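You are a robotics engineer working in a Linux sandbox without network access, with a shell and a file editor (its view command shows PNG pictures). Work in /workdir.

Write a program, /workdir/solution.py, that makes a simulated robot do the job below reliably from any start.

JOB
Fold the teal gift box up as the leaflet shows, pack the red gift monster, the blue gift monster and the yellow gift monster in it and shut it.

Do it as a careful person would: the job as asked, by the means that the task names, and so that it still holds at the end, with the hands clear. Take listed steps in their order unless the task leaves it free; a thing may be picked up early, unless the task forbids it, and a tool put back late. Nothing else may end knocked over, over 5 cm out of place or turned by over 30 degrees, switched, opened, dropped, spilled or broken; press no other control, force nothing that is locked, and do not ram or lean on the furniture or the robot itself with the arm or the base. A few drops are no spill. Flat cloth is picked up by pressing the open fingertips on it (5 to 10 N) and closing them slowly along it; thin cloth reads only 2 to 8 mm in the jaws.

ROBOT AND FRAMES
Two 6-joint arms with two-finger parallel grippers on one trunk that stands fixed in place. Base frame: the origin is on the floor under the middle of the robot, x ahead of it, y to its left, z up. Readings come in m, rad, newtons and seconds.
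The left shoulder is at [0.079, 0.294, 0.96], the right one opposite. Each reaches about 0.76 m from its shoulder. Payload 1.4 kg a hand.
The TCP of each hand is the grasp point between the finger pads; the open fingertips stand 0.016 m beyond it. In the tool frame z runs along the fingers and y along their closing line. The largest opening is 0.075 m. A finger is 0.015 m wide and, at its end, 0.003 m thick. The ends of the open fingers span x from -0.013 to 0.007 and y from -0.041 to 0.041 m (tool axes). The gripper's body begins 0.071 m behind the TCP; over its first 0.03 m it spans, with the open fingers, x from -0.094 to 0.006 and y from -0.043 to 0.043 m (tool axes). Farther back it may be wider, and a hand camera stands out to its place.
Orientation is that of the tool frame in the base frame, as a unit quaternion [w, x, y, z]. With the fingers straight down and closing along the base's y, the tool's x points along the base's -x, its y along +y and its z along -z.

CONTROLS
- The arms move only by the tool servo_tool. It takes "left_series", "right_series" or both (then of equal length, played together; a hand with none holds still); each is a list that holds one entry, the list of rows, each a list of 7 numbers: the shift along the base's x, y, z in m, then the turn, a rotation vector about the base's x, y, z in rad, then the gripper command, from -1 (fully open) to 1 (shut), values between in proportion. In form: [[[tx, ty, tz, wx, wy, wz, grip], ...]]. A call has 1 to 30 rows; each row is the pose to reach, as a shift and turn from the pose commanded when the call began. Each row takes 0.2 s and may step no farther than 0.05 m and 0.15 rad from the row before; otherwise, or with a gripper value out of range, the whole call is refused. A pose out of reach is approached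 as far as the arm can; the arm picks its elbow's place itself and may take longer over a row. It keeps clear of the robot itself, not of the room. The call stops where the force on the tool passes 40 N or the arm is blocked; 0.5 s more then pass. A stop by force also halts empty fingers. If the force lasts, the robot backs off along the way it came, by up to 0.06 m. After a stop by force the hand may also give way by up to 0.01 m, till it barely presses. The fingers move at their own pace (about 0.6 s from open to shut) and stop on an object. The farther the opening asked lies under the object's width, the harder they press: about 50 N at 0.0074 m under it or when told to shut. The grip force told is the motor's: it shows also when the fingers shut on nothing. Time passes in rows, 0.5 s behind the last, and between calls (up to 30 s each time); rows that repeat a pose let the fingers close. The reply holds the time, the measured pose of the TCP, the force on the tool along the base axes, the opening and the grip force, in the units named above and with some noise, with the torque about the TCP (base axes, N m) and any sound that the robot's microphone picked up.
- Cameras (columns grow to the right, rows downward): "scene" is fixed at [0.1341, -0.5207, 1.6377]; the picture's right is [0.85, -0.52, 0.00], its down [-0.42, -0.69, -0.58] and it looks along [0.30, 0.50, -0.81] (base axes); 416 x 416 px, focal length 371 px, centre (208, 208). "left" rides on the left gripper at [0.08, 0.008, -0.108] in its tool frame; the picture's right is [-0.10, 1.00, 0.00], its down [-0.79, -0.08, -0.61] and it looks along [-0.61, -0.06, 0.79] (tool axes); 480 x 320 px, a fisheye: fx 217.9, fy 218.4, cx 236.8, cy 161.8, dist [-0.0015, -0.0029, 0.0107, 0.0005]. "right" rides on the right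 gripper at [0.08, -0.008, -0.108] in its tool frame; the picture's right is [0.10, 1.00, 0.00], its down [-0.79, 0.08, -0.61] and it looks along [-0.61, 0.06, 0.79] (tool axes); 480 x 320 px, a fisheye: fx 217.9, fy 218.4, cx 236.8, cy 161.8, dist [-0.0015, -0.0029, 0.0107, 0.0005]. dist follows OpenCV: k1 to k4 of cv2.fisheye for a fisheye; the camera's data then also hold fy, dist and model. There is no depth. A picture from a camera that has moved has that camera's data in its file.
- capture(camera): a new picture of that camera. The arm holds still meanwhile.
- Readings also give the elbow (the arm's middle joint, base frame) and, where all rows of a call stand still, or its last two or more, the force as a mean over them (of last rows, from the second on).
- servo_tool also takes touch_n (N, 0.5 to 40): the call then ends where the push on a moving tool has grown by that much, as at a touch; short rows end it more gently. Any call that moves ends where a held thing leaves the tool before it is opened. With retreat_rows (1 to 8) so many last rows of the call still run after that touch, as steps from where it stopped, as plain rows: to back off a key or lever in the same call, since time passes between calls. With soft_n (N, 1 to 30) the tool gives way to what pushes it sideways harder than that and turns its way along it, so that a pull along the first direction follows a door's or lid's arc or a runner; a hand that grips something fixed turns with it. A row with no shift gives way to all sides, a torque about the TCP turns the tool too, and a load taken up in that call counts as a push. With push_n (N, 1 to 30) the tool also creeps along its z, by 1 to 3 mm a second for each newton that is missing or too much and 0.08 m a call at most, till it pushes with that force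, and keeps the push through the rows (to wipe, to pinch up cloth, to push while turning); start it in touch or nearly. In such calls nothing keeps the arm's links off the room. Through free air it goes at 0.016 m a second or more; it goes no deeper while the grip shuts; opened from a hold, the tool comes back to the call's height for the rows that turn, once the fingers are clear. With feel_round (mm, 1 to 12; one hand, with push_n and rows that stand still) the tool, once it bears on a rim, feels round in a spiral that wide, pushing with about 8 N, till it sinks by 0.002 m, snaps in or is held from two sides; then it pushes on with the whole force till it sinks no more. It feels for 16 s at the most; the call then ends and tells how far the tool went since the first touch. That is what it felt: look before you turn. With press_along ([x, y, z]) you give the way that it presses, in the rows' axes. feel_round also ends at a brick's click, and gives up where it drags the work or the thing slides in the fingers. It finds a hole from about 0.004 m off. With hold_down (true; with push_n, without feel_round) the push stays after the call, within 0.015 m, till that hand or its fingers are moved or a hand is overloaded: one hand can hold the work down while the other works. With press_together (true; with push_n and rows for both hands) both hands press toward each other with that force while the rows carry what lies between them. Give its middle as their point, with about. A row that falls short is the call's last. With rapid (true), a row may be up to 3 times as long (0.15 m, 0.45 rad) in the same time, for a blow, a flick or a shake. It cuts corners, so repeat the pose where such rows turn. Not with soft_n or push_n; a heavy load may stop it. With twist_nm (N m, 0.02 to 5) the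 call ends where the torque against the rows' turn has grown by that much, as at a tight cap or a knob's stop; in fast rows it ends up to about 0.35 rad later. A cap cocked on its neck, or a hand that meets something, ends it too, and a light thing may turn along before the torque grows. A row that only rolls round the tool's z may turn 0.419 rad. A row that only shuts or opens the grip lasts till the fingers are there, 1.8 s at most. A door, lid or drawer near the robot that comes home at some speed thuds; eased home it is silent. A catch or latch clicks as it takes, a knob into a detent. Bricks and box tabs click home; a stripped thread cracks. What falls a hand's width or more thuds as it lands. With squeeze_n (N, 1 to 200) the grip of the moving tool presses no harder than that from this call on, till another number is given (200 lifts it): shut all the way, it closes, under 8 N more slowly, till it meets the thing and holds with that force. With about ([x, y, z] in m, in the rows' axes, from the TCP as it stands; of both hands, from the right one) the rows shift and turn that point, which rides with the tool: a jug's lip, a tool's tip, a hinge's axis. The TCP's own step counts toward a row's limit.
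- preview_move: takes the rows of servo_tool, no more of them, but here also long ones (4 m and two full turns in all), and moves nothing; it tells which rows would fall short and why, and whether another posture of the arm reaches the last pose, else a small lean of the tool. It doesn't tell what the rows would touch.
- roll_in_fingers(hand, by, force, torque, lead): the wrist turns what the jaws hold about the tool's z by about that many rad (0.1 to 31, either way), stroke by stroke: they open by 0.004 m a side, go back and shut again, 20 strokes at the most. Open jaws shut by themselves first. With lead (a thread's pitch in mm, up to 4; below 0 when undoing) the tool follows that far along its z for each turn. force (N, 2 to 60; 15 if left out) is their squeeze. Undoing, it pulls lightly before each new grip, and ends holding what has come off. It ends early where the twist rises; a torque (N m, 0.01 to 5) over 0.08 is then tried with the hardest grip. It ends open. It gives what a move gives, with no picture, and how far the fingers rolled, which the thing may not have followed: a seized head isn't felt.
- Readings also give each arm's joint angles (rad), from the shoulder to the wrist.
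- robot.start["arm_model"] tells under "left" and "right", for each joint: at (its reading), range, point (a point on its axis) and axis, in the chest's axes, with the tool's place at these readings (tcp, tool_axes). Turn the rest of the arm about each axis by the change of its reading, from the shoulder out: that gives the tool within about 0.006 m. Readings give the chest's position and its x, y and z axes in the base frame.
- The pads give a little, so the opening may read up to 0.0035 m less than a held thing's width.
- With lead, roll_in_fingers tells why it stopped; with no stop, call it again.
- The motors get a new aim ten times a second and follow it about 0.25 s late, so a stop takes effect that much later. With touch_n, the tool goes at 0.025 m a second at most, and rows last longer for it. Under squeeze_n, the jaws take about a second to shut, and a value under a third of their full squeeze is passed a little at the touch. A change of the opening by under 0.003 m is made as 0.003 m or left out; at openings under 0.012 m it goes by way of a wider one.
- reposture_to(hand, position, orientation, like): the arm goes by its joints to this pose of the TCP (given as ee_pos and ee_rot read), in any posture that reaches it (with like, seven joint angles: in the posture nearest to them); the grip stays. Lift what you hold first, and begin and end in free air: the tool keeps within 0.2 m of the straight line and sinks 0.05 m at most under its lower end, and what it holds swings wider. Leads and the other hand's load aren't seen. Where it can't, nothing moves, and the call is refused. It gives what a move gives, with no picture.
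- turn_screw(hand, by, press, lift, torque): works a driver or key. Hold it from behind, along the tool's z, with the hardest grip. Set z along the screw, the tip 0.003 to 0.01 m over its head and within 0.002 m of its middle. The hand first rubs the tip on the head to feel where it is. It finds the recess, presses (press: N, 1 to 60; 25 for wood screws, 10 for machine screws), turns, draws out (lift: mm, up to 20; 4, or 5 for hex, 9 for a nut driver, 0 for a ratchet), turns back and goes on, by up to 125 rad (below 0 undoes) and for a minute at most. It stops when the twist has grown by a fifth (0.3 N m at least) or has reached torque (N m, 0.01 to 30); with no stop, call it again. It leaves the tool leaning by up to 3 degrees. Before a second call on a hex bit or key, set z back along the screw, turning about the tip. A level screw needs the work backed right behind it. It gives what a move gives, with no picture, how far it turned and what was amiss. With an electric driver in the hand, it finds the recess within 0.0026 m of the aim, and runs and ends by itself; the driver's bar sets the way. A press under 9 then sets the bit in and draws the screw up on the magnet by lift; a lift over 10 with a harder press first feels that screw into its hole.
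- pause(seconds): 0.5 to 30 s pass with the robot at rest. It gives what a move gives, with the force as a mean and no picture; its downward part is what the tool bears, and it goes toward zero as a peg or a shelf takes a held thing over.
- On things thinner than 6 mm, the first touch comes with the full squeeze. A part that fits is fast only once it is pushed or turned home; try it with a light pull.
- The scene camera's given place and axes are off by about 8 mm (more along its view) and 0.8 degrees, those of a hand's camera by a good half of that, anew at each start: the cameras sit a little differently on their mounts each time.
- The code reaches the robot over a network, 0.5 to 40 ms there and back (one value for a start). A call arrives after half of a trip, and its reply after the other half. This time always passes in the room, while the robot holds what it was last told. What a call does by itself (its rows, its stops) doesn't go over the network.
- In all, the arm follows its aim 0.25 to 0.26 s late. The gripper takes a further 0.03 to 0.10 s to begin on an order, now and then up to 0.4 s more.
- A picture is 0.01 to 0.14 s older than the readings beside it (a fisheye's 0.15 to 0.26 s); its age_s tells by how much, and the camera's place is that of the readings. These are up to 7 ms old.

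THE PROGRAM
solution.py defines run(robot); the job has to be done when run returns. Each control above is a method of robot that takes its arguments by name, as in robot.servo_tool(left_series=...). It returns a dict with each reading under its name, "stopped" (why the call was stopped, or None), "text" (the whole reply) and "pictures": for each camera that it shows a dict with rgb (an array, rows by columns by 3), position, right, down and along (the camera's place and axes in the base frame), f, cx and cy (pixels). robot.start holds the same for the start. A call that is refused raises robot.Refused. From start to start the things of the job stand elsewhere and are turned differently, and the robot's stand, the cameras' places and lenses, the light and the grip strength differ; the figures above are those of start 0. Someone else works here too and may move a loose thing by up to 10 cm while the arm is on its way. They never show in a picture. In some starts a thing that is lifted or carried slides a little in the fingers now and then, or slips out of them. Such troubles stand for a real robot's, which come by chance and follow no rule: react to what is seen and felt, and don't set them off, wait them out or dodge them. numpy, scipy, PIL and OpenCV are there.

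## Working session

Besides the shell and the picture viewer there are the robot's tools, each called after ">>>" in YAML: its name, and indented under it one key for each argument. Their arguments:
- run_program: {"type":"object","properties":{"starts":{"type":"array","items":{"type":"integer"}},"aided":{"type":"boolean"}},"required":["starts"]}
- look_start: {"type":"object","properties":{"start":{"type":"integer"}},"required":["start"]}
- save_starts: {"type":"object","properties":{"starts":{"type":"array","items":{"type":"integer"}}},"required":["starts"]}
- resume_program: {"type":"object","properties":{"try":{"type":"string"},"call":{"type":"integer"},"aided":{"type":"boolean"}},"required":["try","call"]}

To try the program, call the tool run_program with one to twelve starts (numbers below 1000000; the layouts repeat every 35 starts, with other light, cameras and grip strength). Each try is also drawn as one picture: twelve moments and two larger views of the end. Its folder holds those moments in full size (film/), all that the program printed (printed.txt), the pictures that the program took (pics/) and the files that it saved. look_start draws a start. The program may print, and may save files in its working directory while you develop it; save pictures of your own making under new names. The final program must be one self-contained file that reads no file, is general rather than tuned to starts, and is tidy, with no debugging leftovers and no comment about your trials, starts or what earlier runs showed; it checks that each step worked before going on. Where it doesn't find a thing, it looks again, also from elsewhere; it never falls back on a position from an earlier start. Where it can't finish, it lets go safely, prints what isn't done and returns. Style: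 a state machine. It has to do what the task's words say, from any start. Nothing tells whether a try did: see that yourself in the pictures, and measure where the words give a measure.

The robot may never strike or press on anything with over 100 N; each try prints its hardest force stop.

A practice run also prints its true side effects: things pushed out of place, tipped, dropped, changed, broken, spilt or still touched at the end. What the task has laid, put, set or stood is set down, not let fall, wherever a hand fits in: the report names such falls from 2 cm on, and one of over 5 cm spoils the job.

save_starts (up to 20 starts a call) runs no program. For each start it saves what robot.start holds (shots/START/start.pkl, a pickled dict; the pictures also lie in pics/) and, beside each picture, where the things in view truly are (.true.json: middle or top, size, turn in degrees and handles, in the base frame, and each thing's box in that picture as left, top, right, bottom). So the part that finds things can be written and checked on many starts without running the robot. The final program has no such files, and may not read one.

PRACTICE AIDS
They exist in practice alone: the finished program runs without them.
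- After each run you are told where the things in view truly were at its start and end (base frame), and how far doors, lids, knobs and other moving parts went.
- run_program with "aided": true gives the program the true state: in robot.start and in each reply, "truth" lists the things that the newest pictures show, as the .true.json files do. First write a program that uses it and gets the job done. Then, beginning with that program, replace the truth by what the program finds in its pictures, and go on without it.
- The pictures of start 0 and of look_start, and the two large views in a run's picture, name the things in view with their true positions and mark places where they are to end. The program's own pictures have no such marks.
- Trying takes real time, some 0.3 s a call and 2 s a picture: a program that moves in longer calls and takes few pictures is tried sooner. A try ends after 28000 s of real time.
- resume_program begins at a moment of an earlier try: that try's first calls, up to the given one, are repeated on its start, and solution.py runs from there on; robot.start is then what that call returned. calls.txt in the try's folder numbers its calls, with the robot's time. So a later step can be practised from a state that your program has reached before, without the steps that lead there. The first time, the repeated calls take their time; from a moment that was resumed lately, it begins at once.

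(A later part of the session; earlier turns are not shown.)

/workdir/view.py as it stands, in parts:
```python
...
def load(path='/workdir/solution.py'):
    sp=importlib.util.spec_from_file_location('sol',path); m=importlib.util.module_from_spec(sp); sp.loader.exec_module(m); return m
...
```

```bash
cd /workdir; python3 - <<'E'
import pickle,re
o=pickle.load(open('runs/023_start13/prev.pkl','rb'))
print(o[1][-1]['text'][:900]); print(o[2][-1].keys())
for *k,r in o:
    m=re.search(r"row (\d+): ([^;]*);",r['text']); b=re.search(r"row (\d+): the arm would meet",r['text'])
    print(k, m and (410-10*int(m[1]),m[2][:50]), b and 410-10*int(b[1]))
E
```

```text
left hand would fall short: row 11, 12, 13, 14, 15, 16, 17, 18, 19, 20, 21, 22, 23, 24, 25, 26, 27, 28, 29, 30 (row 11: the arm would meet the robot's body; short by 0.004 m and 0.0 rad; no clear posture reaches the last pose from here)
dict_keys(['stopped', 'text', 'left hand would fall short', 'truth'])
['left', 280, 765, 0, 0, 0] (190, "the arm would meet the robot's body") 190
['left', 280, 765, 0, 20, 0] (300, "the arm would meet the robot's body") 300
['left', 280, 765, 0, 40, 0] (320, "the arm would meet the robot's body") 320
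['left', 280, 765, 30, 0, -90] (220, "the arm would meet the robot's body") 220
['left', 280, 765, 30, 40, -90] (320, 'joint 3 at its end (1 is at the shoulder)') None
['left', 280, 765, 50, 10, 0] (280, "the arm would meet the robot's body") 280
['left', 280, 810, 0, 0, 0] (220, "the arm would meet the robot's body") 220
['left', 280, 810, 0, 20, 0] (240, "the arm would meet the robot's body") 240
['left', 280, 810, 0, 40, 0] (320, "the arm would meet the robot's body") 320
['left', 280, 810, 30, 0, -90] (210, "the arm would meet the robot's body") 210
['left', 280, 810, 30, 40, -90] (300, 'joint 3 at its end (1 is at the shoulder)') None
['left', 280, 810, 50, 10, 0] (210, "the arm would meet the robot's body") 210
['left', 150, 765, 0, 0, 0] (160, "the arm would meet the robot's body") 160
['left', 150, 765, 0, 20, 0] (290, "the arm would meet the robot's body") 290
['left', 150, 765, 0, 40, 0] (320, "the arm would meet the robot's body") 320
['left', 150, 765, 30, 0, -90] (220, "the arm would meet the robot's body") 220
['left', 150, 765, 30, 40, -90] (270, 'joint 3 at its end (1 is at the shoulder)') None
['left', 150, 765, 50, 10, 0] (280, "the arm would meet the robot's body") 280
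['left', 150, 810, 0, 0, 0] (160, "the arm would meet the robot's body") 160
['left', 150, 810, 0, 20, 0] (180, "the arm would meet the robot's body") 180
['left', 150, 810, 0, 40, 0] (320, "the arm would meet the robot's body") 320
['left', 150, 810, 30, 0, -90] (210, "the arm would meet the robot's body") 210
['left', 150, 810, 30, 40, -90] (260, "the arm would meet the robot's body") 260
['left', 150, 810, 50, 10, 0] (220, "the arm would meet the robot's body") 220
['right', 20, 765, 0, 0, 0] (380, 'the arm would meet the other arm') 380
['right', 20, 765, 0, 20, 0] (400, 'the arm would meet the other arm') 400
['right', 20, 765, 0, 40, 0] (400, 'the arm would meet the other arm') 400
['right', 20, 765, -30, 0, 90] (400, 'the arm would meet the other arm') 400
['right', 20, 765, -30, 40, 90] (400, 'the arm would meet the other arm') 400
['right', 20, 765, -50, 10, 0] (280, "the arm would meet the robot's body") 280
['right', 20, 810, 0, 0, 0] (400, 'the arm would meet the other arm') 400
['right', 20, 810, 0, 20, 0] (400, 'the arm would meet the other arm') 400
['right', 20, 810, 0, 40, 0] (400, 'the arm would meet the other arm') 400
['right', 20, 810, -30, 0, 90] (400, 'the arm would meet the other arm') 400
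['right', 20, 810, -30, 40, 90] (400, 'the arm would meet the other arm') 400
['right', 20, 810, -50, 10, 0] (180, "the arm would meet the robot's body") 180
['right', 150, 765, 0, 0, 0] (400, 'the arm would meet the other arm') 400
['right', 150, 765, 0, 20, 0] (400, 'the arm would meet the other arm') 400
['right', 150, 765, 0, 40, 0] (400, 'the arm would meet the other arm') 400
['right', 150, 765, -30, 0, 90] (400, 'the arm would meet the other arm') 400
['right', 150, 765, -30, 40, 90] (400, 'the arm would meet the other arm') 400
['right', 150, 765, -50, 10, 0] (280, 'the arm would meet the other arm') 280
['right', 150, 810, 0, 0, 0] (400, 'the arm would meet the other arm') 400
['right', 150, 810, 0, 20, 0] (400, 'the arm would meet the other arm') 400
['right', 150, 810, 0, 40, 0] (400, 'the arm would meet the other arm') 400
['right', 150, 810, -30, 0, 90] (400, 'the arm would meet the other arm') 400
['right', 150, 810, -30, 40, 90] (400, 'the arm would meet the other arm') 400
['right', 150, 810, -50, 10, 0] (400, 'the arm would meet the other arm') 400
```

```bash
cd /workdir; ls; wc -l src/*; cat src/a_geom.py src/b_arm.py
```

```text
build.sh
dev.py
dry.py
old
pics
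runs
sheet.py
shots
solution.py
src
start0
tmp
view.py
   74 src/a_geom.py
  186 src/b_arm.py
   62 src/c_box.py
  170 src/e_job.py
   81 src/z_dev.py
  573 total
import cv2
import numpy as np
from scipy.ndimage import map_coordinates
from scipy.optimize import least_squares
from scipy.spatial.transform import Rotation

# Lengths are in millimetres, angles in degrees and forces in newtons unless said otherwise.
TABLE = 740.0
EYE = np.eye(3)


class Halt(Exception):
    """A step cannot be carried on."""


def sin(a):
    return np.sin(np.radians(a))


def cos(a):
    return np.cos(np.radians(a))


def wrap(a):
    return (a + 180) % 360 - 180


def norm(v):
    return np.linalg.norm(v, axis=-1)


def expr(w):
    """Rotation matrix of a rotation vector in radians."""
    return cv2.Rodrigues(np.asarray(w, float))[0]


def logr(R):
    return Rotation.from_matrix(R).as_rotvec()


def rot(x=0.0, y=0.0, z=0.0):
    return expr(np.radians([x, y, z]))


def aim(tilt=0.0, pitch=0.0, roll=0.0, yaw=0.0):
    """Tool orientation in the box's axes. At zero the fingers point down and close along x, with the
    camera to the front; tilt swings them toward +x, pitch toward +y, roll turns the camera toward +x."""
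    return rot(z=yaw) @ rot(y=-tilt) @ rot(x=pitch) @ rot(z=90 + roll) @ np.diag([-1.0, 1.0, -1.0])


class Frame:
    """A rigid frame."""

    def __init__(self, R=EYE, p=(0, 0, 0)):
        self.R, self.p = np.array(R, float), np.array(p, float)

    def __call__(self, points):
        return self.p + np.asarray(points, float) @ self.R.T

    def local(self, points):
        return (np.asarray(points, float) - self.p) @ self.R

    def sub(self, R=EYE, at=(0, 0, 0)):
        return Frame(self.R @ R, self(at))

    def turned(self, R, about):
        return self.sub(R, about - R @ about)


WORLD = Frame()


def on_table(x, y, yaw):
    return Frame(rot(z=yaw), (x, y, TABLE))


# ---------------------------------------------------------------- arms

JOINTS = [0, 1, 3, 4, 5, 6]
STIFFNESS = np.array([80, 80, 80, 10, 10, 10]) * 1e3    # N mm per radian
OPEN = 75.0


class Chain:
    """Kinematics of one arm; joint angles are in radians."""

    def __init__(self, model, chest):
        self.points = (np.array(model["point"])[JOINTS] + chest) * 1000
        axes = np.array(model["axis"])[JOINTS]
        self.axes = axes / norm(axes)[:, None]
        self.zero = np.array(model["at"])[JOINTS]
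        self.low, self.high = np.array(model["range"])[JOINTS].T
        self.tool = Frame(expr(logr(np.array(model["tool_axes"]).T)), (np.array(model["tcp"]) + chest) * 1000)

    def links(self, q):
        """The tool's frame, and each joint's place and axis."""
        R, t, points, axes = EYE, np.zeros(3), np.empty((6, 3)), np.empty((6, 3))
        for i in range(6):
            points[i], axes[i] = R @ self.points[i] + t, R @ self.axes[i]
            R = R @ expr(self.axes[i] * (q[i] - self.zero[i]))
            t = points[i] - R @ self.points[i]
        return Frame(R @ self.tool.R, R @ self.tool.p + t), points, axes

    def pose(self, q):
        return self.links(q)[0]

    def jacobian(self, q, point=(0, 0, 0)):
        tool, points, axes = self.links(q)
        return np.cross(axes, tool(point) - points).T

    def solve(self, goal, q, margin=0.04):
        for _ in range(60):
            tool, points, axes = self.links(q)
            e = np.r_[goal.p - tool.p, 200 * logr(goal.R @ tool.R.T)]
            if e @ e < 1e-4:
                break
            J = np.vstack([np.cross(axes, tool.p - points).T, 200 * axes.T])
            dq = np.linalg.solve(J.T @ J + (1 + 0.05 * e @ e) * np.eye(6), J.T @ e)
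            q = np.clip(q + dq * min(1, 0.4 / np.abs(dq).max()), self.low + margin, self.high - margin)
        return q, norm(e)


class Way:
    """A way-point: a point of the hand goes to `at` in `frame`, with the tool turned as R and pushing with `push`.
    `finger` picks that point: the middle of the tips (0), the tip on the tool's +y (1) or -y (-1) side."""

    def __init__(self, frame, at, R, gap=None, finger=0, push=(0, 0, 0), point=(0, 0, 16), step=40, turn=8, rows=1):
        self.at, self.R, self.push = frame(at), frame.R @ R, frame.R @ np.array(push, float)
        self.gap, self.finger, self.point = gap, finger, np.array(point, float)
        self.step, self.turn, self.rows = step, np.radians(turn), rows

    def offset(self, gap):
        return self.point + (0, self.finger * gap / 2, 0)


class Arm:
    """One arm: its calibration, and commands that allow for its soft, rubbing joints."""

    def __init__(self, name, start):
        self.name, self.side = name, -1 if name == "left" else 1
        self.chain = Chain(start["arm_model"][name], start["chest position"])
        self.offset, self.reach = np.zeros(6), np.zeros(3)
        self.read(start)
        self.gap = self.opening
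        self.anchor()

    def read(self, reply):
        w, x, y, z = reply[self.name + "_ee_rot"]
        self.told = Frame(Rotation.from_quat([x, y, z, w]).as_matrix(), np.array(reply[self.name + "_ee_pos"]) * 1000)
        self.q = np.array(reply[self.name + "_joint angles"])[JOINTS]
        self.opening = reply[self.name + "_opening"] * 1000

    def anchor(self):
        """Take the measured pose as the commanded one, as the robot does after a stop."""
        self.sent, self.sent_q, self.goal = self.told, self.q.copy(), self.q.copy()
        self.sense, self.trim, self.load = np.zeros(6), np.zeros(6), np.zeros(6)
        self.push = np.zeros(3)

    def pose(self, q=None):
        """Where the tool truly is at these joint readings."""
        return self.chain.pose((self.q if q is None else q) + self.offset).sub(at=self.reach)

    def solve(self, frame, q):
        q, miss = self.chain.solve(frame.sub(at=-self.reach), q + self.offset)
        return q - self.offset, miss

    def friction(self, q):
        """How far each joint trails its command, in radians."""
        tool, points, _ = self.chain.links(q)
        centres = np.array([points[2], points[3], points[4], points[5] + 50 * tool.R[:, 2]])
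        weight = (norm((centres - points[0])[:, :2]) - 20) @ [7.4, 7.4, 8.8, 6.9]
        return np.array([0.004, 3e-6 * weight, 0.019, 0.019, 0.015, 0.014])

    def plan(self, ways):
        """Rows of (joint angles, push, push's joint lead, gap) through the way-points."""
        q, push, gap, rows = self.goal, self.push, self.gap, []
        tool = self.pose(q)
        for way in ways:
            start, turn = tool(way.offset(gap)), logr(way.R @ tool.R.T)
            last_gap = gap if way.gap is None else way.gap
            n = int(max(way.rows, np.ceil(norm(way.at - start) / way.step), np.ceil(norm(turn) / way.turn)))
            for k in np.arange(1, n + 1) / n:
                R, g, f = expr(turn * k) @ tool.R, gap + (last_gap - gap) * k, push + (way.push - push) * k
                target = Frame(R, start + (way.at - start) * k - R @ way.offset(g))
                q, miss = self.solve(target, q)
                if miss > 3:
                    raise Halt(f"the {self.name} hand cannot reach {target.p.round()}")
                rows.append((q, f, self.chain.jacobian(q, way.offset(g) + self.reach).T @ f / STIFFNESS, g))
            tool, push, gap = target, way.push, last_gap
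        return rows

    def command(self, q, push, load, gap):
        change = q - self.goal
        self.sense = np.clip(self.sense + change / 0.003, -1, 1)
        self.trim *= np.exp(-np.abs(change) / 0.15)
        self.goal, self.push, self.load, self.gap = q, push, load, gap
        lead = self.sense * self.friction(q) + self.trim + load
        return np.clip(q + lead, self.chain.low + 0.01, self.chain.high - 0.01)

    def error(self):
        return self.pose(self.goal).p - self.pose().p

    def correct(self):
        """Lean the command against the error that is left."""
        e = self.goal - self.q
        counts = np.abs(e) * norm(self.chain.jacobian(self.q).T).clip(100) > 0.5
        sense = np.where(counts, np.sign(e), self.sense)
        trim = np.where(sense * self.sense > 0.5, self.trim + 0.8 * e, 0.3 * self.trim + 0.3 * e)
        self.trim, self.sense = np.where(counts, trim, self.trim), sense


class Rig:
    """Both arms, moved together."""

    def __init__(self, robot):
        self.robot, self.reply = robot, robot.start
        self.arms = self.left, self.right = Arm("left", robot.start), Arm("right", robot.start)

    def move(self, paths, hold=0):
        self.play({arm: arm.plan(ways if isinstance(ways, list) else [ways]) for arm, ways in paths.items()}, hold)

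    def settle(self, *arms, within=1.5, tries=2):
        for _ in range(tries):
            off = [arm for arm in arms if norm(arm.error()) > within]
            for arm in off:
                arm.correct()
            if off:
                self.play({arm: [] for arm in off}, hold=1)

    def play(self, plans, hold=0):
        rows = {arm: [(arm.sent, arm.gap)] for arm in plans}
        for i in range(max(1, *map(len, plans.values()))):
            to = {arm: arm.command(*(plan[i] if i < len(plan) else (arm.goal, arm.push, arm.load, arm.gap)))
                  for arm, plan in plans.items()}
            for n in range(1, 40):
                parts = {arm: [arm.chain.pose(arm.sent_q + (to[arm] - arm.sent_q) * (j + 1) / n) for j in range(n)]
                         for arm in plans}
                if all(norm(a.p - b.p) < 48 and norm(logr(a.R @ b.R.T)) < 0.146
                       for arm in plans for a, b in zip([rows[arm][-1][0]] + parts[arm], parts[arm])):
                    break
            for arm in plans:
                rows[arm] += [(pose, arm.gap) for pose in parts[arm]]
                arm.sent_q = to[arm]
        rows = {arm: r[1:] + r[-1:] * hold for arm, r in rows.items()}
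        for i in range(0, max(map(len, rows.values())), 30):
            self.send({arm: r[i:i + 30] for arm, r in rows.items()})

    def send(self, rows):
        series = {arm.name + "_series": [[[*((pose.p - arm.sent.p) / 1000).tolist(), *logr(pose.R @ arm.sent.R.T).tolist(),
                                           float(np.clip(1 - 2 * gap / OPEN, -1, 1))] for pose, gap in part]]
                  for arm, part in rows.items()}
        self.reply = self.robot.servo_tool(**series)
        for arm in self.arms:
            arm.read(self.reply)
        for arm, part in rows.items():
            arm.sent = part[-1][0]
        if self.reply["stopped"]:
            for arm in rows:
                arm.anchor()
            raise Halt(f"the move was stopped ({self.reply['stopped']})")
```

```bash
cd /workdir; cat src/c_box.py src/e_job.py src/z_dev.py; cat view.py dry.py
```

```text
# ---------------------------------------------------------------- the box

# Box axes: origin under the base's middle, +x to the right, +y toward the lid.
# Each panel is given on the flat blank: parent, a point of its crease, the way from the crease outward, outline.
CARD = 3.0
MID = CARD / 2


def both_halves(half):
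    return half + [(-x, y) for x, y in reversed(half)]


def blank_panels():
    panels = {
        "base": (None, None, None, both_halves([(89, -74), (89, 74)])),
        "front wall": ("base", (0, -74), (0, -1), both_halves([(90, -123.5), (90, -74)])),
        "wall top": ("front wall", (0, -123.5), (0, -1), both_halves([(86, -130), (86, -123.5)])),
        "inner wall": ("wall top", (0, -130), (0, -1),
                       both_halves([(33, -176), (33, -179), (66, -179), (66, -176), (83, -176), (85.5, -130)])),
        "back wall": ("base", (0, 74), (0, 1), both_halves([(88.5, 74), (88.5, 123)])),
        "lid": ("back wall", (0, 123), (0, 1), both_halves([(84.5, 123), (84.5, 261)])),
        "lid flap": ("lid", (0, 261), (0, 1), both_halves([(79, 261), (68, 301)]))}
    right = {
        "side": ("base", (89, 0), (1, 0), [(89, -71), (138, -71), (138, 71), (89, 71)]),
        "front ear": ("side", (114, -71), (0, -1), [(92, -71), (92, -129), (126, -129), (136, -109), (136.5, -71)]),
        "back ear": ("side", (114, 71), (0, 1), [(92.5, 71), (136.5, 71), (136, 107), (126, 127), (92.5, 127)]),
        "lid wing": ("lid", (84.5, 190), (1, 0),
                     [(84.5, 129), (93, 132), (104, 142), (115, 156), (125.5, 175), (125.5, 238), (84.5, 254)])}
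    for s, hand in (-1, "left "), (1, "right "):
        for name, (parent, pivot, out, outline) in right.items():
            panels[hand + name] = (hand + parent if parent == "side" else parent, (s * pivot[0], pivot[1]),
                                   (s * out[0], out[1]), [(s * x, y) for x, y in outline[::s]])
    return panels


PANELS = blank_panels()
CREASES = [name for name in PANELS if name != "base"]


class Box:
    """The box's place on the table and the angle of each crease."""

    def __init__(self, x, y, yaw, angles=None):
        self.place = np.array([x, y, yaw], float)
        self.angles = {name: 0.0 for name in CREASES} | (angles or {})

    @property
    def frame(self):
        return on_table(*self.place)

    def bent(self, angles):
        return Box(*self.place, self.angles | angles)

    def panel(self, name, angle=None):
        """The frame that takes points of the flat blank to where this panel has them."""
        if name == "base":
            return self.frame
        parent, pivot, out, _ = PANELS[name]
        angle = self.angles[name] if angle is None else angle
        return self.panel(parent).turned(rot(out[1] * angle, -out[0] * angle), np.array([*pivot, MID]))


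# ---------------------------------------------------------------- the job
STOP = ()
K_SIDE = 12.0    # N mm per degree


def rest(most):
    return max(0.0, 0.6 * (most - 10))


def side_name(s):
    return "left side" if s < 0 else "right side"


class Job(Rig):
    FIRST = "drag"

    def step(self, state):
        return getattr(self, state)()

    def look(self):
        return self.robot.box()

    def rep(self, tag, *arms, **k):
        rep(self, tag, *arms, **k)

    def drag(self):
        L, R = self.arms
        L.offset = np.array([-11.4, 10.9, -1.6, 4.2, 2.1, -11.]) * 1e-3
        R.offset = np.array([-21.9, 13.9, -5.9, 12.2, -31.7, 14.2]) * 1e-3
        L.reach = R.reach = np.array([0, 0, -4.0])
        self.move({R: Way(WORLD, (330, -250, 900), aim(-20, 0, yaw=-90)), L: Way(WORLD, (330, 200, 900), aim(yaw=-90))}, hold=3)
        self.robot.capture(camera="left")
        goal = np.array([410, 170, -85.0])
        for _ in range(2):
            box = self.look()
            B, p = box.frame, np.array([-40, 0, 3.0])
            if norm((goal - box.place) * (1, 1, 4)) < 15:
                break
            way = (goal - box.place)[:2] / norm((goal - box.place)[:2])
            self.move({L: [Way(B, p + (0, 0, 25), aim(), OPEN), Way(B, p, aim(), step=6), Way(B, p, aim(), push=(0, 0, -10), rows=2)]})
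            self.rep("down", L)
            ways = []
            for k in np.linspace(0.1, 1, 10):
                F = on_table(*(box.place + (goal - box.place) * k))
                ways.append(Way(F, p, aim(), push=F.R.T @ np.r_[5 * way, -10], step=20))
            self.move({L: ways})
            self.rep("dragged", L)
            self.move({L: [Way(F, p, aim(), rows=2), Way(F, p + (0, 0, 40), aim())]})
            self.rep("up", L)
        return "scoop"

    def scoop(self):
        L, R = self.arms
        B, holder = self.look().frame, aim(-30, 12)
        self.move({L: Way(B, (-152, 0, 25), aim(5), OPEN, 1), R: Way(B, (120, 0, 25), holder, 0)})
        self.move({R: [Way(B, (120, 0, 3), holder, step=6), Way(B, (120, 0, 3), holder, push=(0, 0, -18), rows=3)],
                   L: [Way(B, (-150, 0, 0), aim(5), None, 1, (0, 0, -1), step=6), Way(B, (-150, 0, 0), aim(5), None, 1, (0, 0, -1), rows=2),
                       Way(B, (-138, 0, 0), aim(5), None, 1, (7, 0, -2), rows=4)]})
        self.rep("push", L, R)
        c = B.local(L.pose()((0, OPEN / 2, 16))) + (0, 0, 16)
        self.move({L: [Way(B, c, aim(5), None, 1, (7, 0, 0), rows=7), Way(B, c, aim(5, 35), None, 1, (7, 0, 0), turn=4),
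                       Way(B, c, aim(32, 35), None, 1, (4.3, 0, 0), turn=5), Way(B, c, aim(49, 35), None, 1, (3, 0, 0), turn=5),
                       Way(B, c + (10, 0, -3), aim(57, 29), None, 1, (1, 0, 0), turn=5), Way(B, c + (22, 0, -5), aim(64, 15), None, 1, turn=5)]})
        self.rep("in", L)
        self.move({L: Way(L.pose(L.goal), (0, 0, 16), EYE, 0, rows=4)}, hold=2)
        self.rep("grip", L)
        self.move({R: [Way(B, (120, 0, 10), holder, rows=3), Way(B, (190, 0, 100), aim(-45, 15), 45)]})
        self.B = B
        return "raise_sides"

    def on_side(self, B, s, angle, r=17, pitch=15, **k):
        return Way(B, (s * (89 + r * cos(angle)), 0, MID + r * sin(angle)), aim(-s * (90 - angle), pitch), **k)

    def raise_sides(self):
        L, R = self.arms
        B = self.B
        self.move({L: [Way(B, (-106, 0, 50), aim(64, 15), step=15), Way(B, (-106, 0, 105), aim(80, 15), step=15)],
                   R: Way(B, (160, 0, 58), aim(-64, 25), 50, -1)})
        self.move({R: Way(B, (108, 0, 33), aim(-64, 25), 50, -1, step=15)})
        self.rep("under", L, R, F=B)
        up = B.sub(at=(0, 0, 45))
        self.move({L: self.on_side(up, -1, 18, step=10), R: self.on_side(up, 1, 26, 22, 25, finger=-1, step=5)})
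        self.rep("level", L, R, F=B)
        self.move({L: self.on_side(up, -1, 26, rows=4), R: self.on_side(up, 1, 26, 22, 25, gap=0, finger=-1, rows=4)}, hold=2)
        self.rep("grip", L, R, F=B)
        self.move({a: [self.on_side(B.sub(at=(0, 0, 45 * min(1, 1.6 * (1 - k)))), a.side, 26 + 70 * k, 20 + 3 * a.side, 20 + 5 * a.side)
                       for k in np.linspace(0.1, 1, 10)] for a in self.arms})
        self.rep("both", L, R, F=B)
        self.move({a: [self.on_side(B, a.side, x, 20 + 3 * a.side, 20 + 5 * a.side) for x in np.linspace(89, 55, 5)]
                   + [self.on_side(B, a.side, 52, 20 + 3 * a.side, 20 + 5 * a.side, gap=30, rows=2), self.on_side(B, a.side, 52, 75, 20)] for a in self.arms})
        self.rep("free", L, R, F=B)
        return "left_side"

    def hold(self, arm, B, at, R, force=12):
        at = np.array([*at, CARD])
        return [Way(B, at + (0, 0, 65), R, 0), Way(B, at + (0, 0, 22), R, step=25), Way(B, at, R, step=6), Way(B, at, R, push=(0, 0, -force), rows=3)]

    def let_go(self, arm):
        f = arm.pose(arm.goal)
        return [Way(WORLD, f((0, 0, 16)), f.R, rows=2), Way(WORLD, f((0, 0, 16)) + (0, 0, 75), f.R)]

    def press_side(self, arm, other, top):
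        box = self.look()
        B, s, name, r = box.frame, arm.side, side_name(arm.side), 37
        start = box.angles[name]

        def at(angle, r=r, off=0, force=0):
            push = force * np.array([-s * sin(angle), 0, cos(angle)]) - (0, 0, force / 4)
            return Way(B, B.local(box.panel(name, angle)((s * (89 + r), 0, -off))), aim(-s * 48, 15), 30, -s, push)
        self.move({other: self.hold(other, B, (-s * 25, 0), aim(s * 35, 15)), arm: [at(start, 70, 10), at(start, r, 8)]})
        self.rep("ready", arm, other)
        self.move({arm: [at(a, force=min(5 + (a - 60) / 40, 0.15 * (a - start))) for a in np.linspace(start, 135, 10)]})
        self.rep("135", arm)
        self.move({arm: at(top, force=7 + (top - 135))})
        self.rep("top", arm)
        self.move({arm: [at(a, force=max(0, a - 85) / 10) for a in np.linspace(130, 75, 6)] + [at(70, 80, 10)], other: []})
        self.move({other: self.let_go(other)})
        self.rep("off", arm)

    def left_side(self):
        self.press_side(self.left, self.right, 141)
        return "right_side"

    def right_side(self):
        self.press_side(self.right, self.left, 145)
        return "left_ears"

    def fold_ear(self, arm, s, end, pitch, top):
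        """end: -1 front ear, 1 back ear."""
        box = self.look()
        B, name = box.frame, side_name(s)
        lean = min(88, box.angles[name] + 8)
        F = box.panel(name, lean).sub(rot(y=s * 90), (s * 89, end * 71, MID))    # upright axes at the ear's hinge
        t, depth = 35, 22
        edge = -6 if end < 0 else 7
        lead = depth * np.tan(np.radians(pitch - 45 if end < 0 else pitch))

        def at(angle, gap=60, off=0, high=0, force=0, **k):
            normal = np.array([-s * cos(angle), -end * sin(angle), 0])
            thick = 7 * max(0, cos(angle))
            p = t * np.array([-s * sin(angle), end * cos(angle), 0]) - normal * (MID + off + thick) + (0, lead, 47.5 - depth + high)
            return Way(F, p, aim(0, pitch), gap, s, force * normal, (edge, 0, 16), **k)
        self.move({arm: [at(0, off=12, high=50), at(0, off=12, step=20)]})
        self.rep("beside", arm)
        self.move({arm: [at(a, force=2) for a in np.linspace(0, 130, 11)]})
        self.rep("swept", arm)
        self.move({arm: [at(a, t * sin(a) + 3 + 30 * (1 - k), rows=1) for k in np.linspace(0.2, 1, 5) for a in [130 + (top - 130) * k]]}, hold=2)
        self.rep("pinched", arm)
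        self.move({arm: [at(a, 55) for a in (140, 120, 100, 85)] + [at(85, 55, high=50)]})
        self.rep("off", arm)

    def left_ears(self):
        L, R = self.arms
        B = self.look().frame
        self.move({R: self.hold(R, B, (25, 0), aim(-35, 15)), L: Way(B, (-110, -90, 85), aim(10, 22))})
        self.fold_ear(L, -1, -1, 22, 168)
        self.fold_ear(L, -1, 1, 8, 175)
        self.move({R: self.let_go(R)})
        return "right_ears"

    def right_ears(self):
        L, R = self.arms
        B = self.look().frame
        self.move({R: Way(B, (140, -60, 100), aim(-20, 35)), L: self.hold(L, B, (-25, 0), aim(35, 15))})
        self.fold_ear(R, 1, -1, 35, 172)
        self.fold_ear(R, 1, 1, 42, 185)
        self.move({L: self.let_go(L), R: Way(B, (170, -60, 120), aim(-30, 25))})
        return None


# ---------------------------------------------------------------- development harness
import glob, os, pickle, sys, traceback
np.set_printoptions(precision=3, suppress=True, linewidth=220)
AB = {n: ''.join(w[0] for w in n.split()).upper() if ' ' in n else n.upper() for n in CREASES}


class Tap:
    """Counts and logs calls, and keeps the truth."""
    def __init__(s, robot):
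        s.robot = robot; s.Refused = robot.Refused; s.start = robot.start; s.n = 0; s.truth = {}; s.log = []; s.job = None; s.tag = ''
        s.last = robot.start; s.note(robot.start)
    def note(s, r):
        for t in r.get('truth') or []:
            n = t['name'].replace('teal gift box', '').strip()
            if n == 'gift monster': n += str(sum(k.startswith(n) and v['n'] == s.n for k, v in s.truth.items()))
            s.truth[n] = dict(t, n=s.n)
    def __getattr__(s, name):
        if name.startswith('__'): raise AttributeError(name)
        def call(**k):
            r = getattr(s.robot, name)(**k); s.n += 1; s.note(r)
            if 'left_ee_pos' in r: s.last = r
            odd = {x: r[x] for x in r if ' hand ' in x or 'sound' in x or 'heard' in x}
            if r['stopped'] or odd: print('   ODD', s.n, r['stopped'], odd)
            arms = {a.name: dict(goal=a.goal.copy(), sent=a.sent_q.copy(), offset=a.offset.copy(), reach=a.reach.copy(), push=a.push.copy(), sense=a.sense.copy()) for a in s.job.arms} if s.job else {}
            s.log.append(dict(n=s.n, call=name, tag=s.tag, r={x: v for x, v in s.last.items() if x not in ('pictures', 'truth', 'arm_model')}, pics=r.get('pictures'), truth=dict(s.truth), arms=arms))
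            return r
        return call
    def box(s):
        t = s.truth['']
        return Box(t['centre'][0] * 1000, t['centre'][1] * 1000, t['yaw'], {n: s.truth[n]['now'] for n in CREASES if n in s.truth})
    def state(s):
        if '' not in s.truth: return ''
        b = s.truth['']
        return f"box {np.round(np.array(b['centre'])*1000).astype(int)} {b['yaw']:.0f} t{b['tilt']}{'' if b['n']==s.n else '?'} " + ' '.join(f"{AB[n]}={s.truth[n]['now']:.0f}{'' if s.truth[n]['n']==s.n else '?'}" for n in CREASES if n in s.truth and abs(s.truth[n]['now']) > 1.6)


def rep(job, tag, *arms, F=None):
    t = job.robot; F = F or t.box().frame; out = []
    for a in arms:
        J = a.chain.jacobian(a.q, (0, 0, 16)) / STIFFNESS; lag = a.sent_q - a.q - a.sense * a.friction(a.q); w = 1 / a.friction(a.q).clip(0.008)
        f = np.linalg.lstsq(J.T * w[:, None], lag * w, rcond=None)[0]
        r = lambda v: ' '.join(f'{x:.0f}' for x in v)
        out.append(f"{a.name[0].upper()} tip({r(F.local(a.pose()((0,0,16))))}) err({r(-a.error() @ F.R)}) F({r(f @ F.R)}) g{a.opening:.1f}")
    print(f'{t.n:3d} {tag}:', ' '.join(out), '|', t.state())


def run(robot):
    sys.stdout = open('out.txt', 'w', buffering=1)
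    tap = Tap(robot); st = int(os.getcwd().split('start')[-1].split('_')[0])
    if robot.start.get('time', 0) > 0:
        best = None
        for f in sorted(glob.glob(f'/workdir/runs/*start{st}*/ck_*.pkl')):
            d = abs(float(f.split('_')[-1][:-4]) - robot.start['time'])
            if best is None or d <= best[0] + 1e-6: best = d, f
        print('resume', best)
        job, state, tap.n, truth = load_obj(best[1]); tap.truth = truth | tap.truth; job.robot = tap
        print('drift', [np.abs(a.q - np.array(robot.start[a.name + '_joint angles'])[JOINTS]).max() for a in job.arms] if 'left_joint angles' in robot.start else None)
    else:
        job, state = Job(tap), Job.FIRST
    tap.job = job; job.st = st
    try:
        while state and state not in STOP:
            tap.tag = state; print(f'== {state} after call {tap.n} t={tap.last.get("time")}')
            state = job.step(state)
            job.robot = None; save_obj((job, state, tap.n, tap.truth), f'ck_{tap.n}_{tap.last["time"]:.2f}.pkl'); job.robot = tap
        print(f'== END {state} after call {tap.n} t={tap.last.get("time")}', tap.state())
    except Exception:
        print(traceback.format_exc()[-200:] if isinstance(sys.exc_info()[1], Halt) else traceback.format_exc()[-700:]); print(tap.n, tap.state())
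    finally:
        pickle.dump(tap.log, open('log.pkl', 'wb'))


class _P(pickle.Pickler):
    def persistent_id(s, o): return o.__name__ if isinstance(o, type) and globals().get(o.__name__) is o and o.__name__ != 'Rotation' else None
class _U(pickle.Unpickler):
    def persistent_load(s, n): return globals()[n]
def save_obj(o, f):
    with open(f, 'wb') as h: _P(h).dump(o)
def load_obj(f): return _U(open(f, 'rb')).load()
"""Kinematic dry run and drawing."""
import sys,pickle,importlib.util,os,numpy as np,cv2
from scipy.spatial import ConvexHull
def load(path='/workdir/solution.py'):
    sp=importlib.util.spec_from_file_location('sol',path); m=importlib.util.module_from_spec(sp); sp.loader.exec_module(m); return m
S=load()
def boxpts(x,y,z): return np.array([(a,b,c) for a in x for b in y for c in z],float)
def hand_parts(gap):
    P=[]
    for s in (1,-1):
        g=gap/2
        P.append(np.array([(x,s*(g+y),16) for x in (-6,7) for y in (0,3)]+[(x,s*(g+y),-20) for x in (-40,7) for y in (0,11)],float))
        P.append(np.array([(x,s*(g+y),-20) for x in (-40,7) for y in (0,11)]+[(x,s*(g+y),-71) for x in (-92,6) for y in (0,14)],float))
    P.append(boxpts((-94,6),(-45,45),(-71,-101))); P.append(boxpts((-75,-13),(-31,31),(-101,-190)))
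    P.append(boxpts((62,100),(-22,22),(-100,-135))); P.append(boxpts((0,70),(-8,8),(-120,-135)))
    return P
def solids(box,hands,links=()):
    out=[]
    if box is not None:
        for n,(par,piv,o,poly) in S.PANELS.items():
            F=box.panel(n); p=np.array(poly,float)
            out.append((F(np.r_[np.c_[p,0*p[:,0]],np.c_[p,0*p[:,0]+3]]),(40,170,170),n))
    for (F,gap),col in zip(hands,((200,90,90),(90,90,210))):
        for p in hand_parts(gap): out.append((F(p),col,'hand'))
    for pts in links:
        for a,b in zip(pts,pts[1:]):
            c=boxpts((-22,22),(-22,22),(-22,22)); out.append((np.r_[a+c,b+c],(210,210,210),'link'))
    return out
def draw(sol,F,az,el,centre=(0,30,60),scale=1.0,size=(420,330),text=''):
    """Orthographic z-buffer drawing in frame F, seen from azimuth az (0 = from the box front) and elevation el."""
    V=S.rot(z=az)@S.rot(x=-el); right,fwd,up=V.T
    W,H=size; im=np.full((H,W,3),250,np.uint8); zb=np.full((H,W),1e9); ids=np.zeros((H,W),int); k=0
    sol=[(F(boxpts((-400,400),(-400,400),(-10,-0.2))),(235,215,180),'t')]+sol
    for pts,col,_ in sol:
        p=F.local(pts)-centre; q=np.c_[W/2+scale*p@right,H/2-scale*p@up,p@fwd*scale]
        h=ConvexHull(q)
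        for tri,eq in zip(h.simplices,h.equations):
            if eq[2]>-1e-3: continue
            m=np.zeros((H,W),np.uint8); cv2.fillConvexPoly(m,np.round(q[tri,:2]*16).astype(np.int32),1,shift=4)
            yy,xx=np.nonzero(m); z=np.clip(-(eq[0]*xx+eq[1]*yy+eq[3])/eq[2],q[tri,2].min(),q[tri,2].max()); ok=z<zb[yy,xx]; yy,xx=yy[ok],xx[ok]
            zb[yy,xx]=z[ok]; im[yy,xx]=np.array(col)*(0.72+0.28*(eq[:3]@[-0.4,-0.6,-0.7])); ids[yy,xx]=k
        k+=1
    e=(ids!=np.roll(ids,1,0))|(ids!=np.roll(ids,1,1)); im[e]=im[e]*0.55
    cv2.putText(im,text,(3,13),0,0.42,(0,0,0),1); return im
def sheet(ims,n,path='/workdir/tmp/a.png'):
    while len(ims)%n: ims.append(ims[0]*0+255)
    cv2.imwrite(path,np.vstack([np.hstack(ims[i:i+n]) for i in range(0,len(ims),n)])[...,::-1])
def start(s): return pickle.load(open(f'/workdir/shots/{s%35}/start.pkl','rb'))
def logbox(l):
    t=l['truth']['']; return S.Box(t['centre'][0]*1000,t['centre'][1]*1000,t['yaw'],{n:l['truth'][n]['now'] for n in S.CREASES if n in l['truth']})
def show(run,calls,views=((0,15),(90,10),(0,89)),per=1,**kw):
    log=pickle.load(open(f'/workdir/runs/{run}/log.pkl','rb')); st=start(13); arms=[S.Arm(n,st) for n in ('left','right')]; ims=[]
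    for l in log:
        if l['n'] not in calls: continue
        for a in arms: a.read(l['r']); a.offset=l['arms'][a.name]['offset']; a.reach=l['arms'][a.name]['reach']
        b=logbox(l); sol=solids(b,[(a.pose(),a.opening) for a in arms])
        ims+=[draw(sol,b.frame,*v,text=f"{l['n']} {l['tag']}",**kw) for v in views]
    sheet(ims,len(views)*per)
"""Dry run: ideal arms, the truth frozen at a given box."""
import sys,os; sys.path.insert(0,'/workdir')
from view import *
class Fake:
    Refused=Exception
    def __init__(s,box=None): s.start=start(13); s.b=box; s.frames=[]; s.rows=0
    def box(s): return s.b
    def capture(s,**k): return {}
    def pause(s,**k): return {}
def dry(states,box,setup=None,boxes={}):
    f=Fake(box); job=S.Job(f); job.st=13
    def send(rows):
        for a,p in rows.items(): a.sent=p[-1][0]; a.q=a.goal.copy(); a.opening=max(a.gap,2); 
        f.rows+=max(map(len,rows.values()))+2.5
    def rep(tag,*a,**k): f.frames.append((tag,[(a.pose(),a.gap) for a in job.arms],getattr(job,'shown',None) or f.b,[a.chain.links(a.q)[1][[1,2,3,4,5]] for a in job.arms]))
    job.send=send; job.rep=rep
    if setup: setup(job)
    for st in states:
        f.b=boxes.get(st,f.b)
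        try: job.step(st)
        except S.Halt as e: print(st,'after',f.frames[-1][0] if f.frames else '',e); break
    print('time',f.rows*0.2); return f
def showf(f,tags=None,views=((0,15),(90,10),(0,89)),per=1,links=False,**kw):
    ims=[]
    for tag,h,b,lk in f.frames:
        if tags is None or tag in tags: ims+=[draw(solids(b,h,lk if links else ()),b.frame,*v,text=tag,**kw) for v in views]
    sheet(ims,len(views)*per)
```

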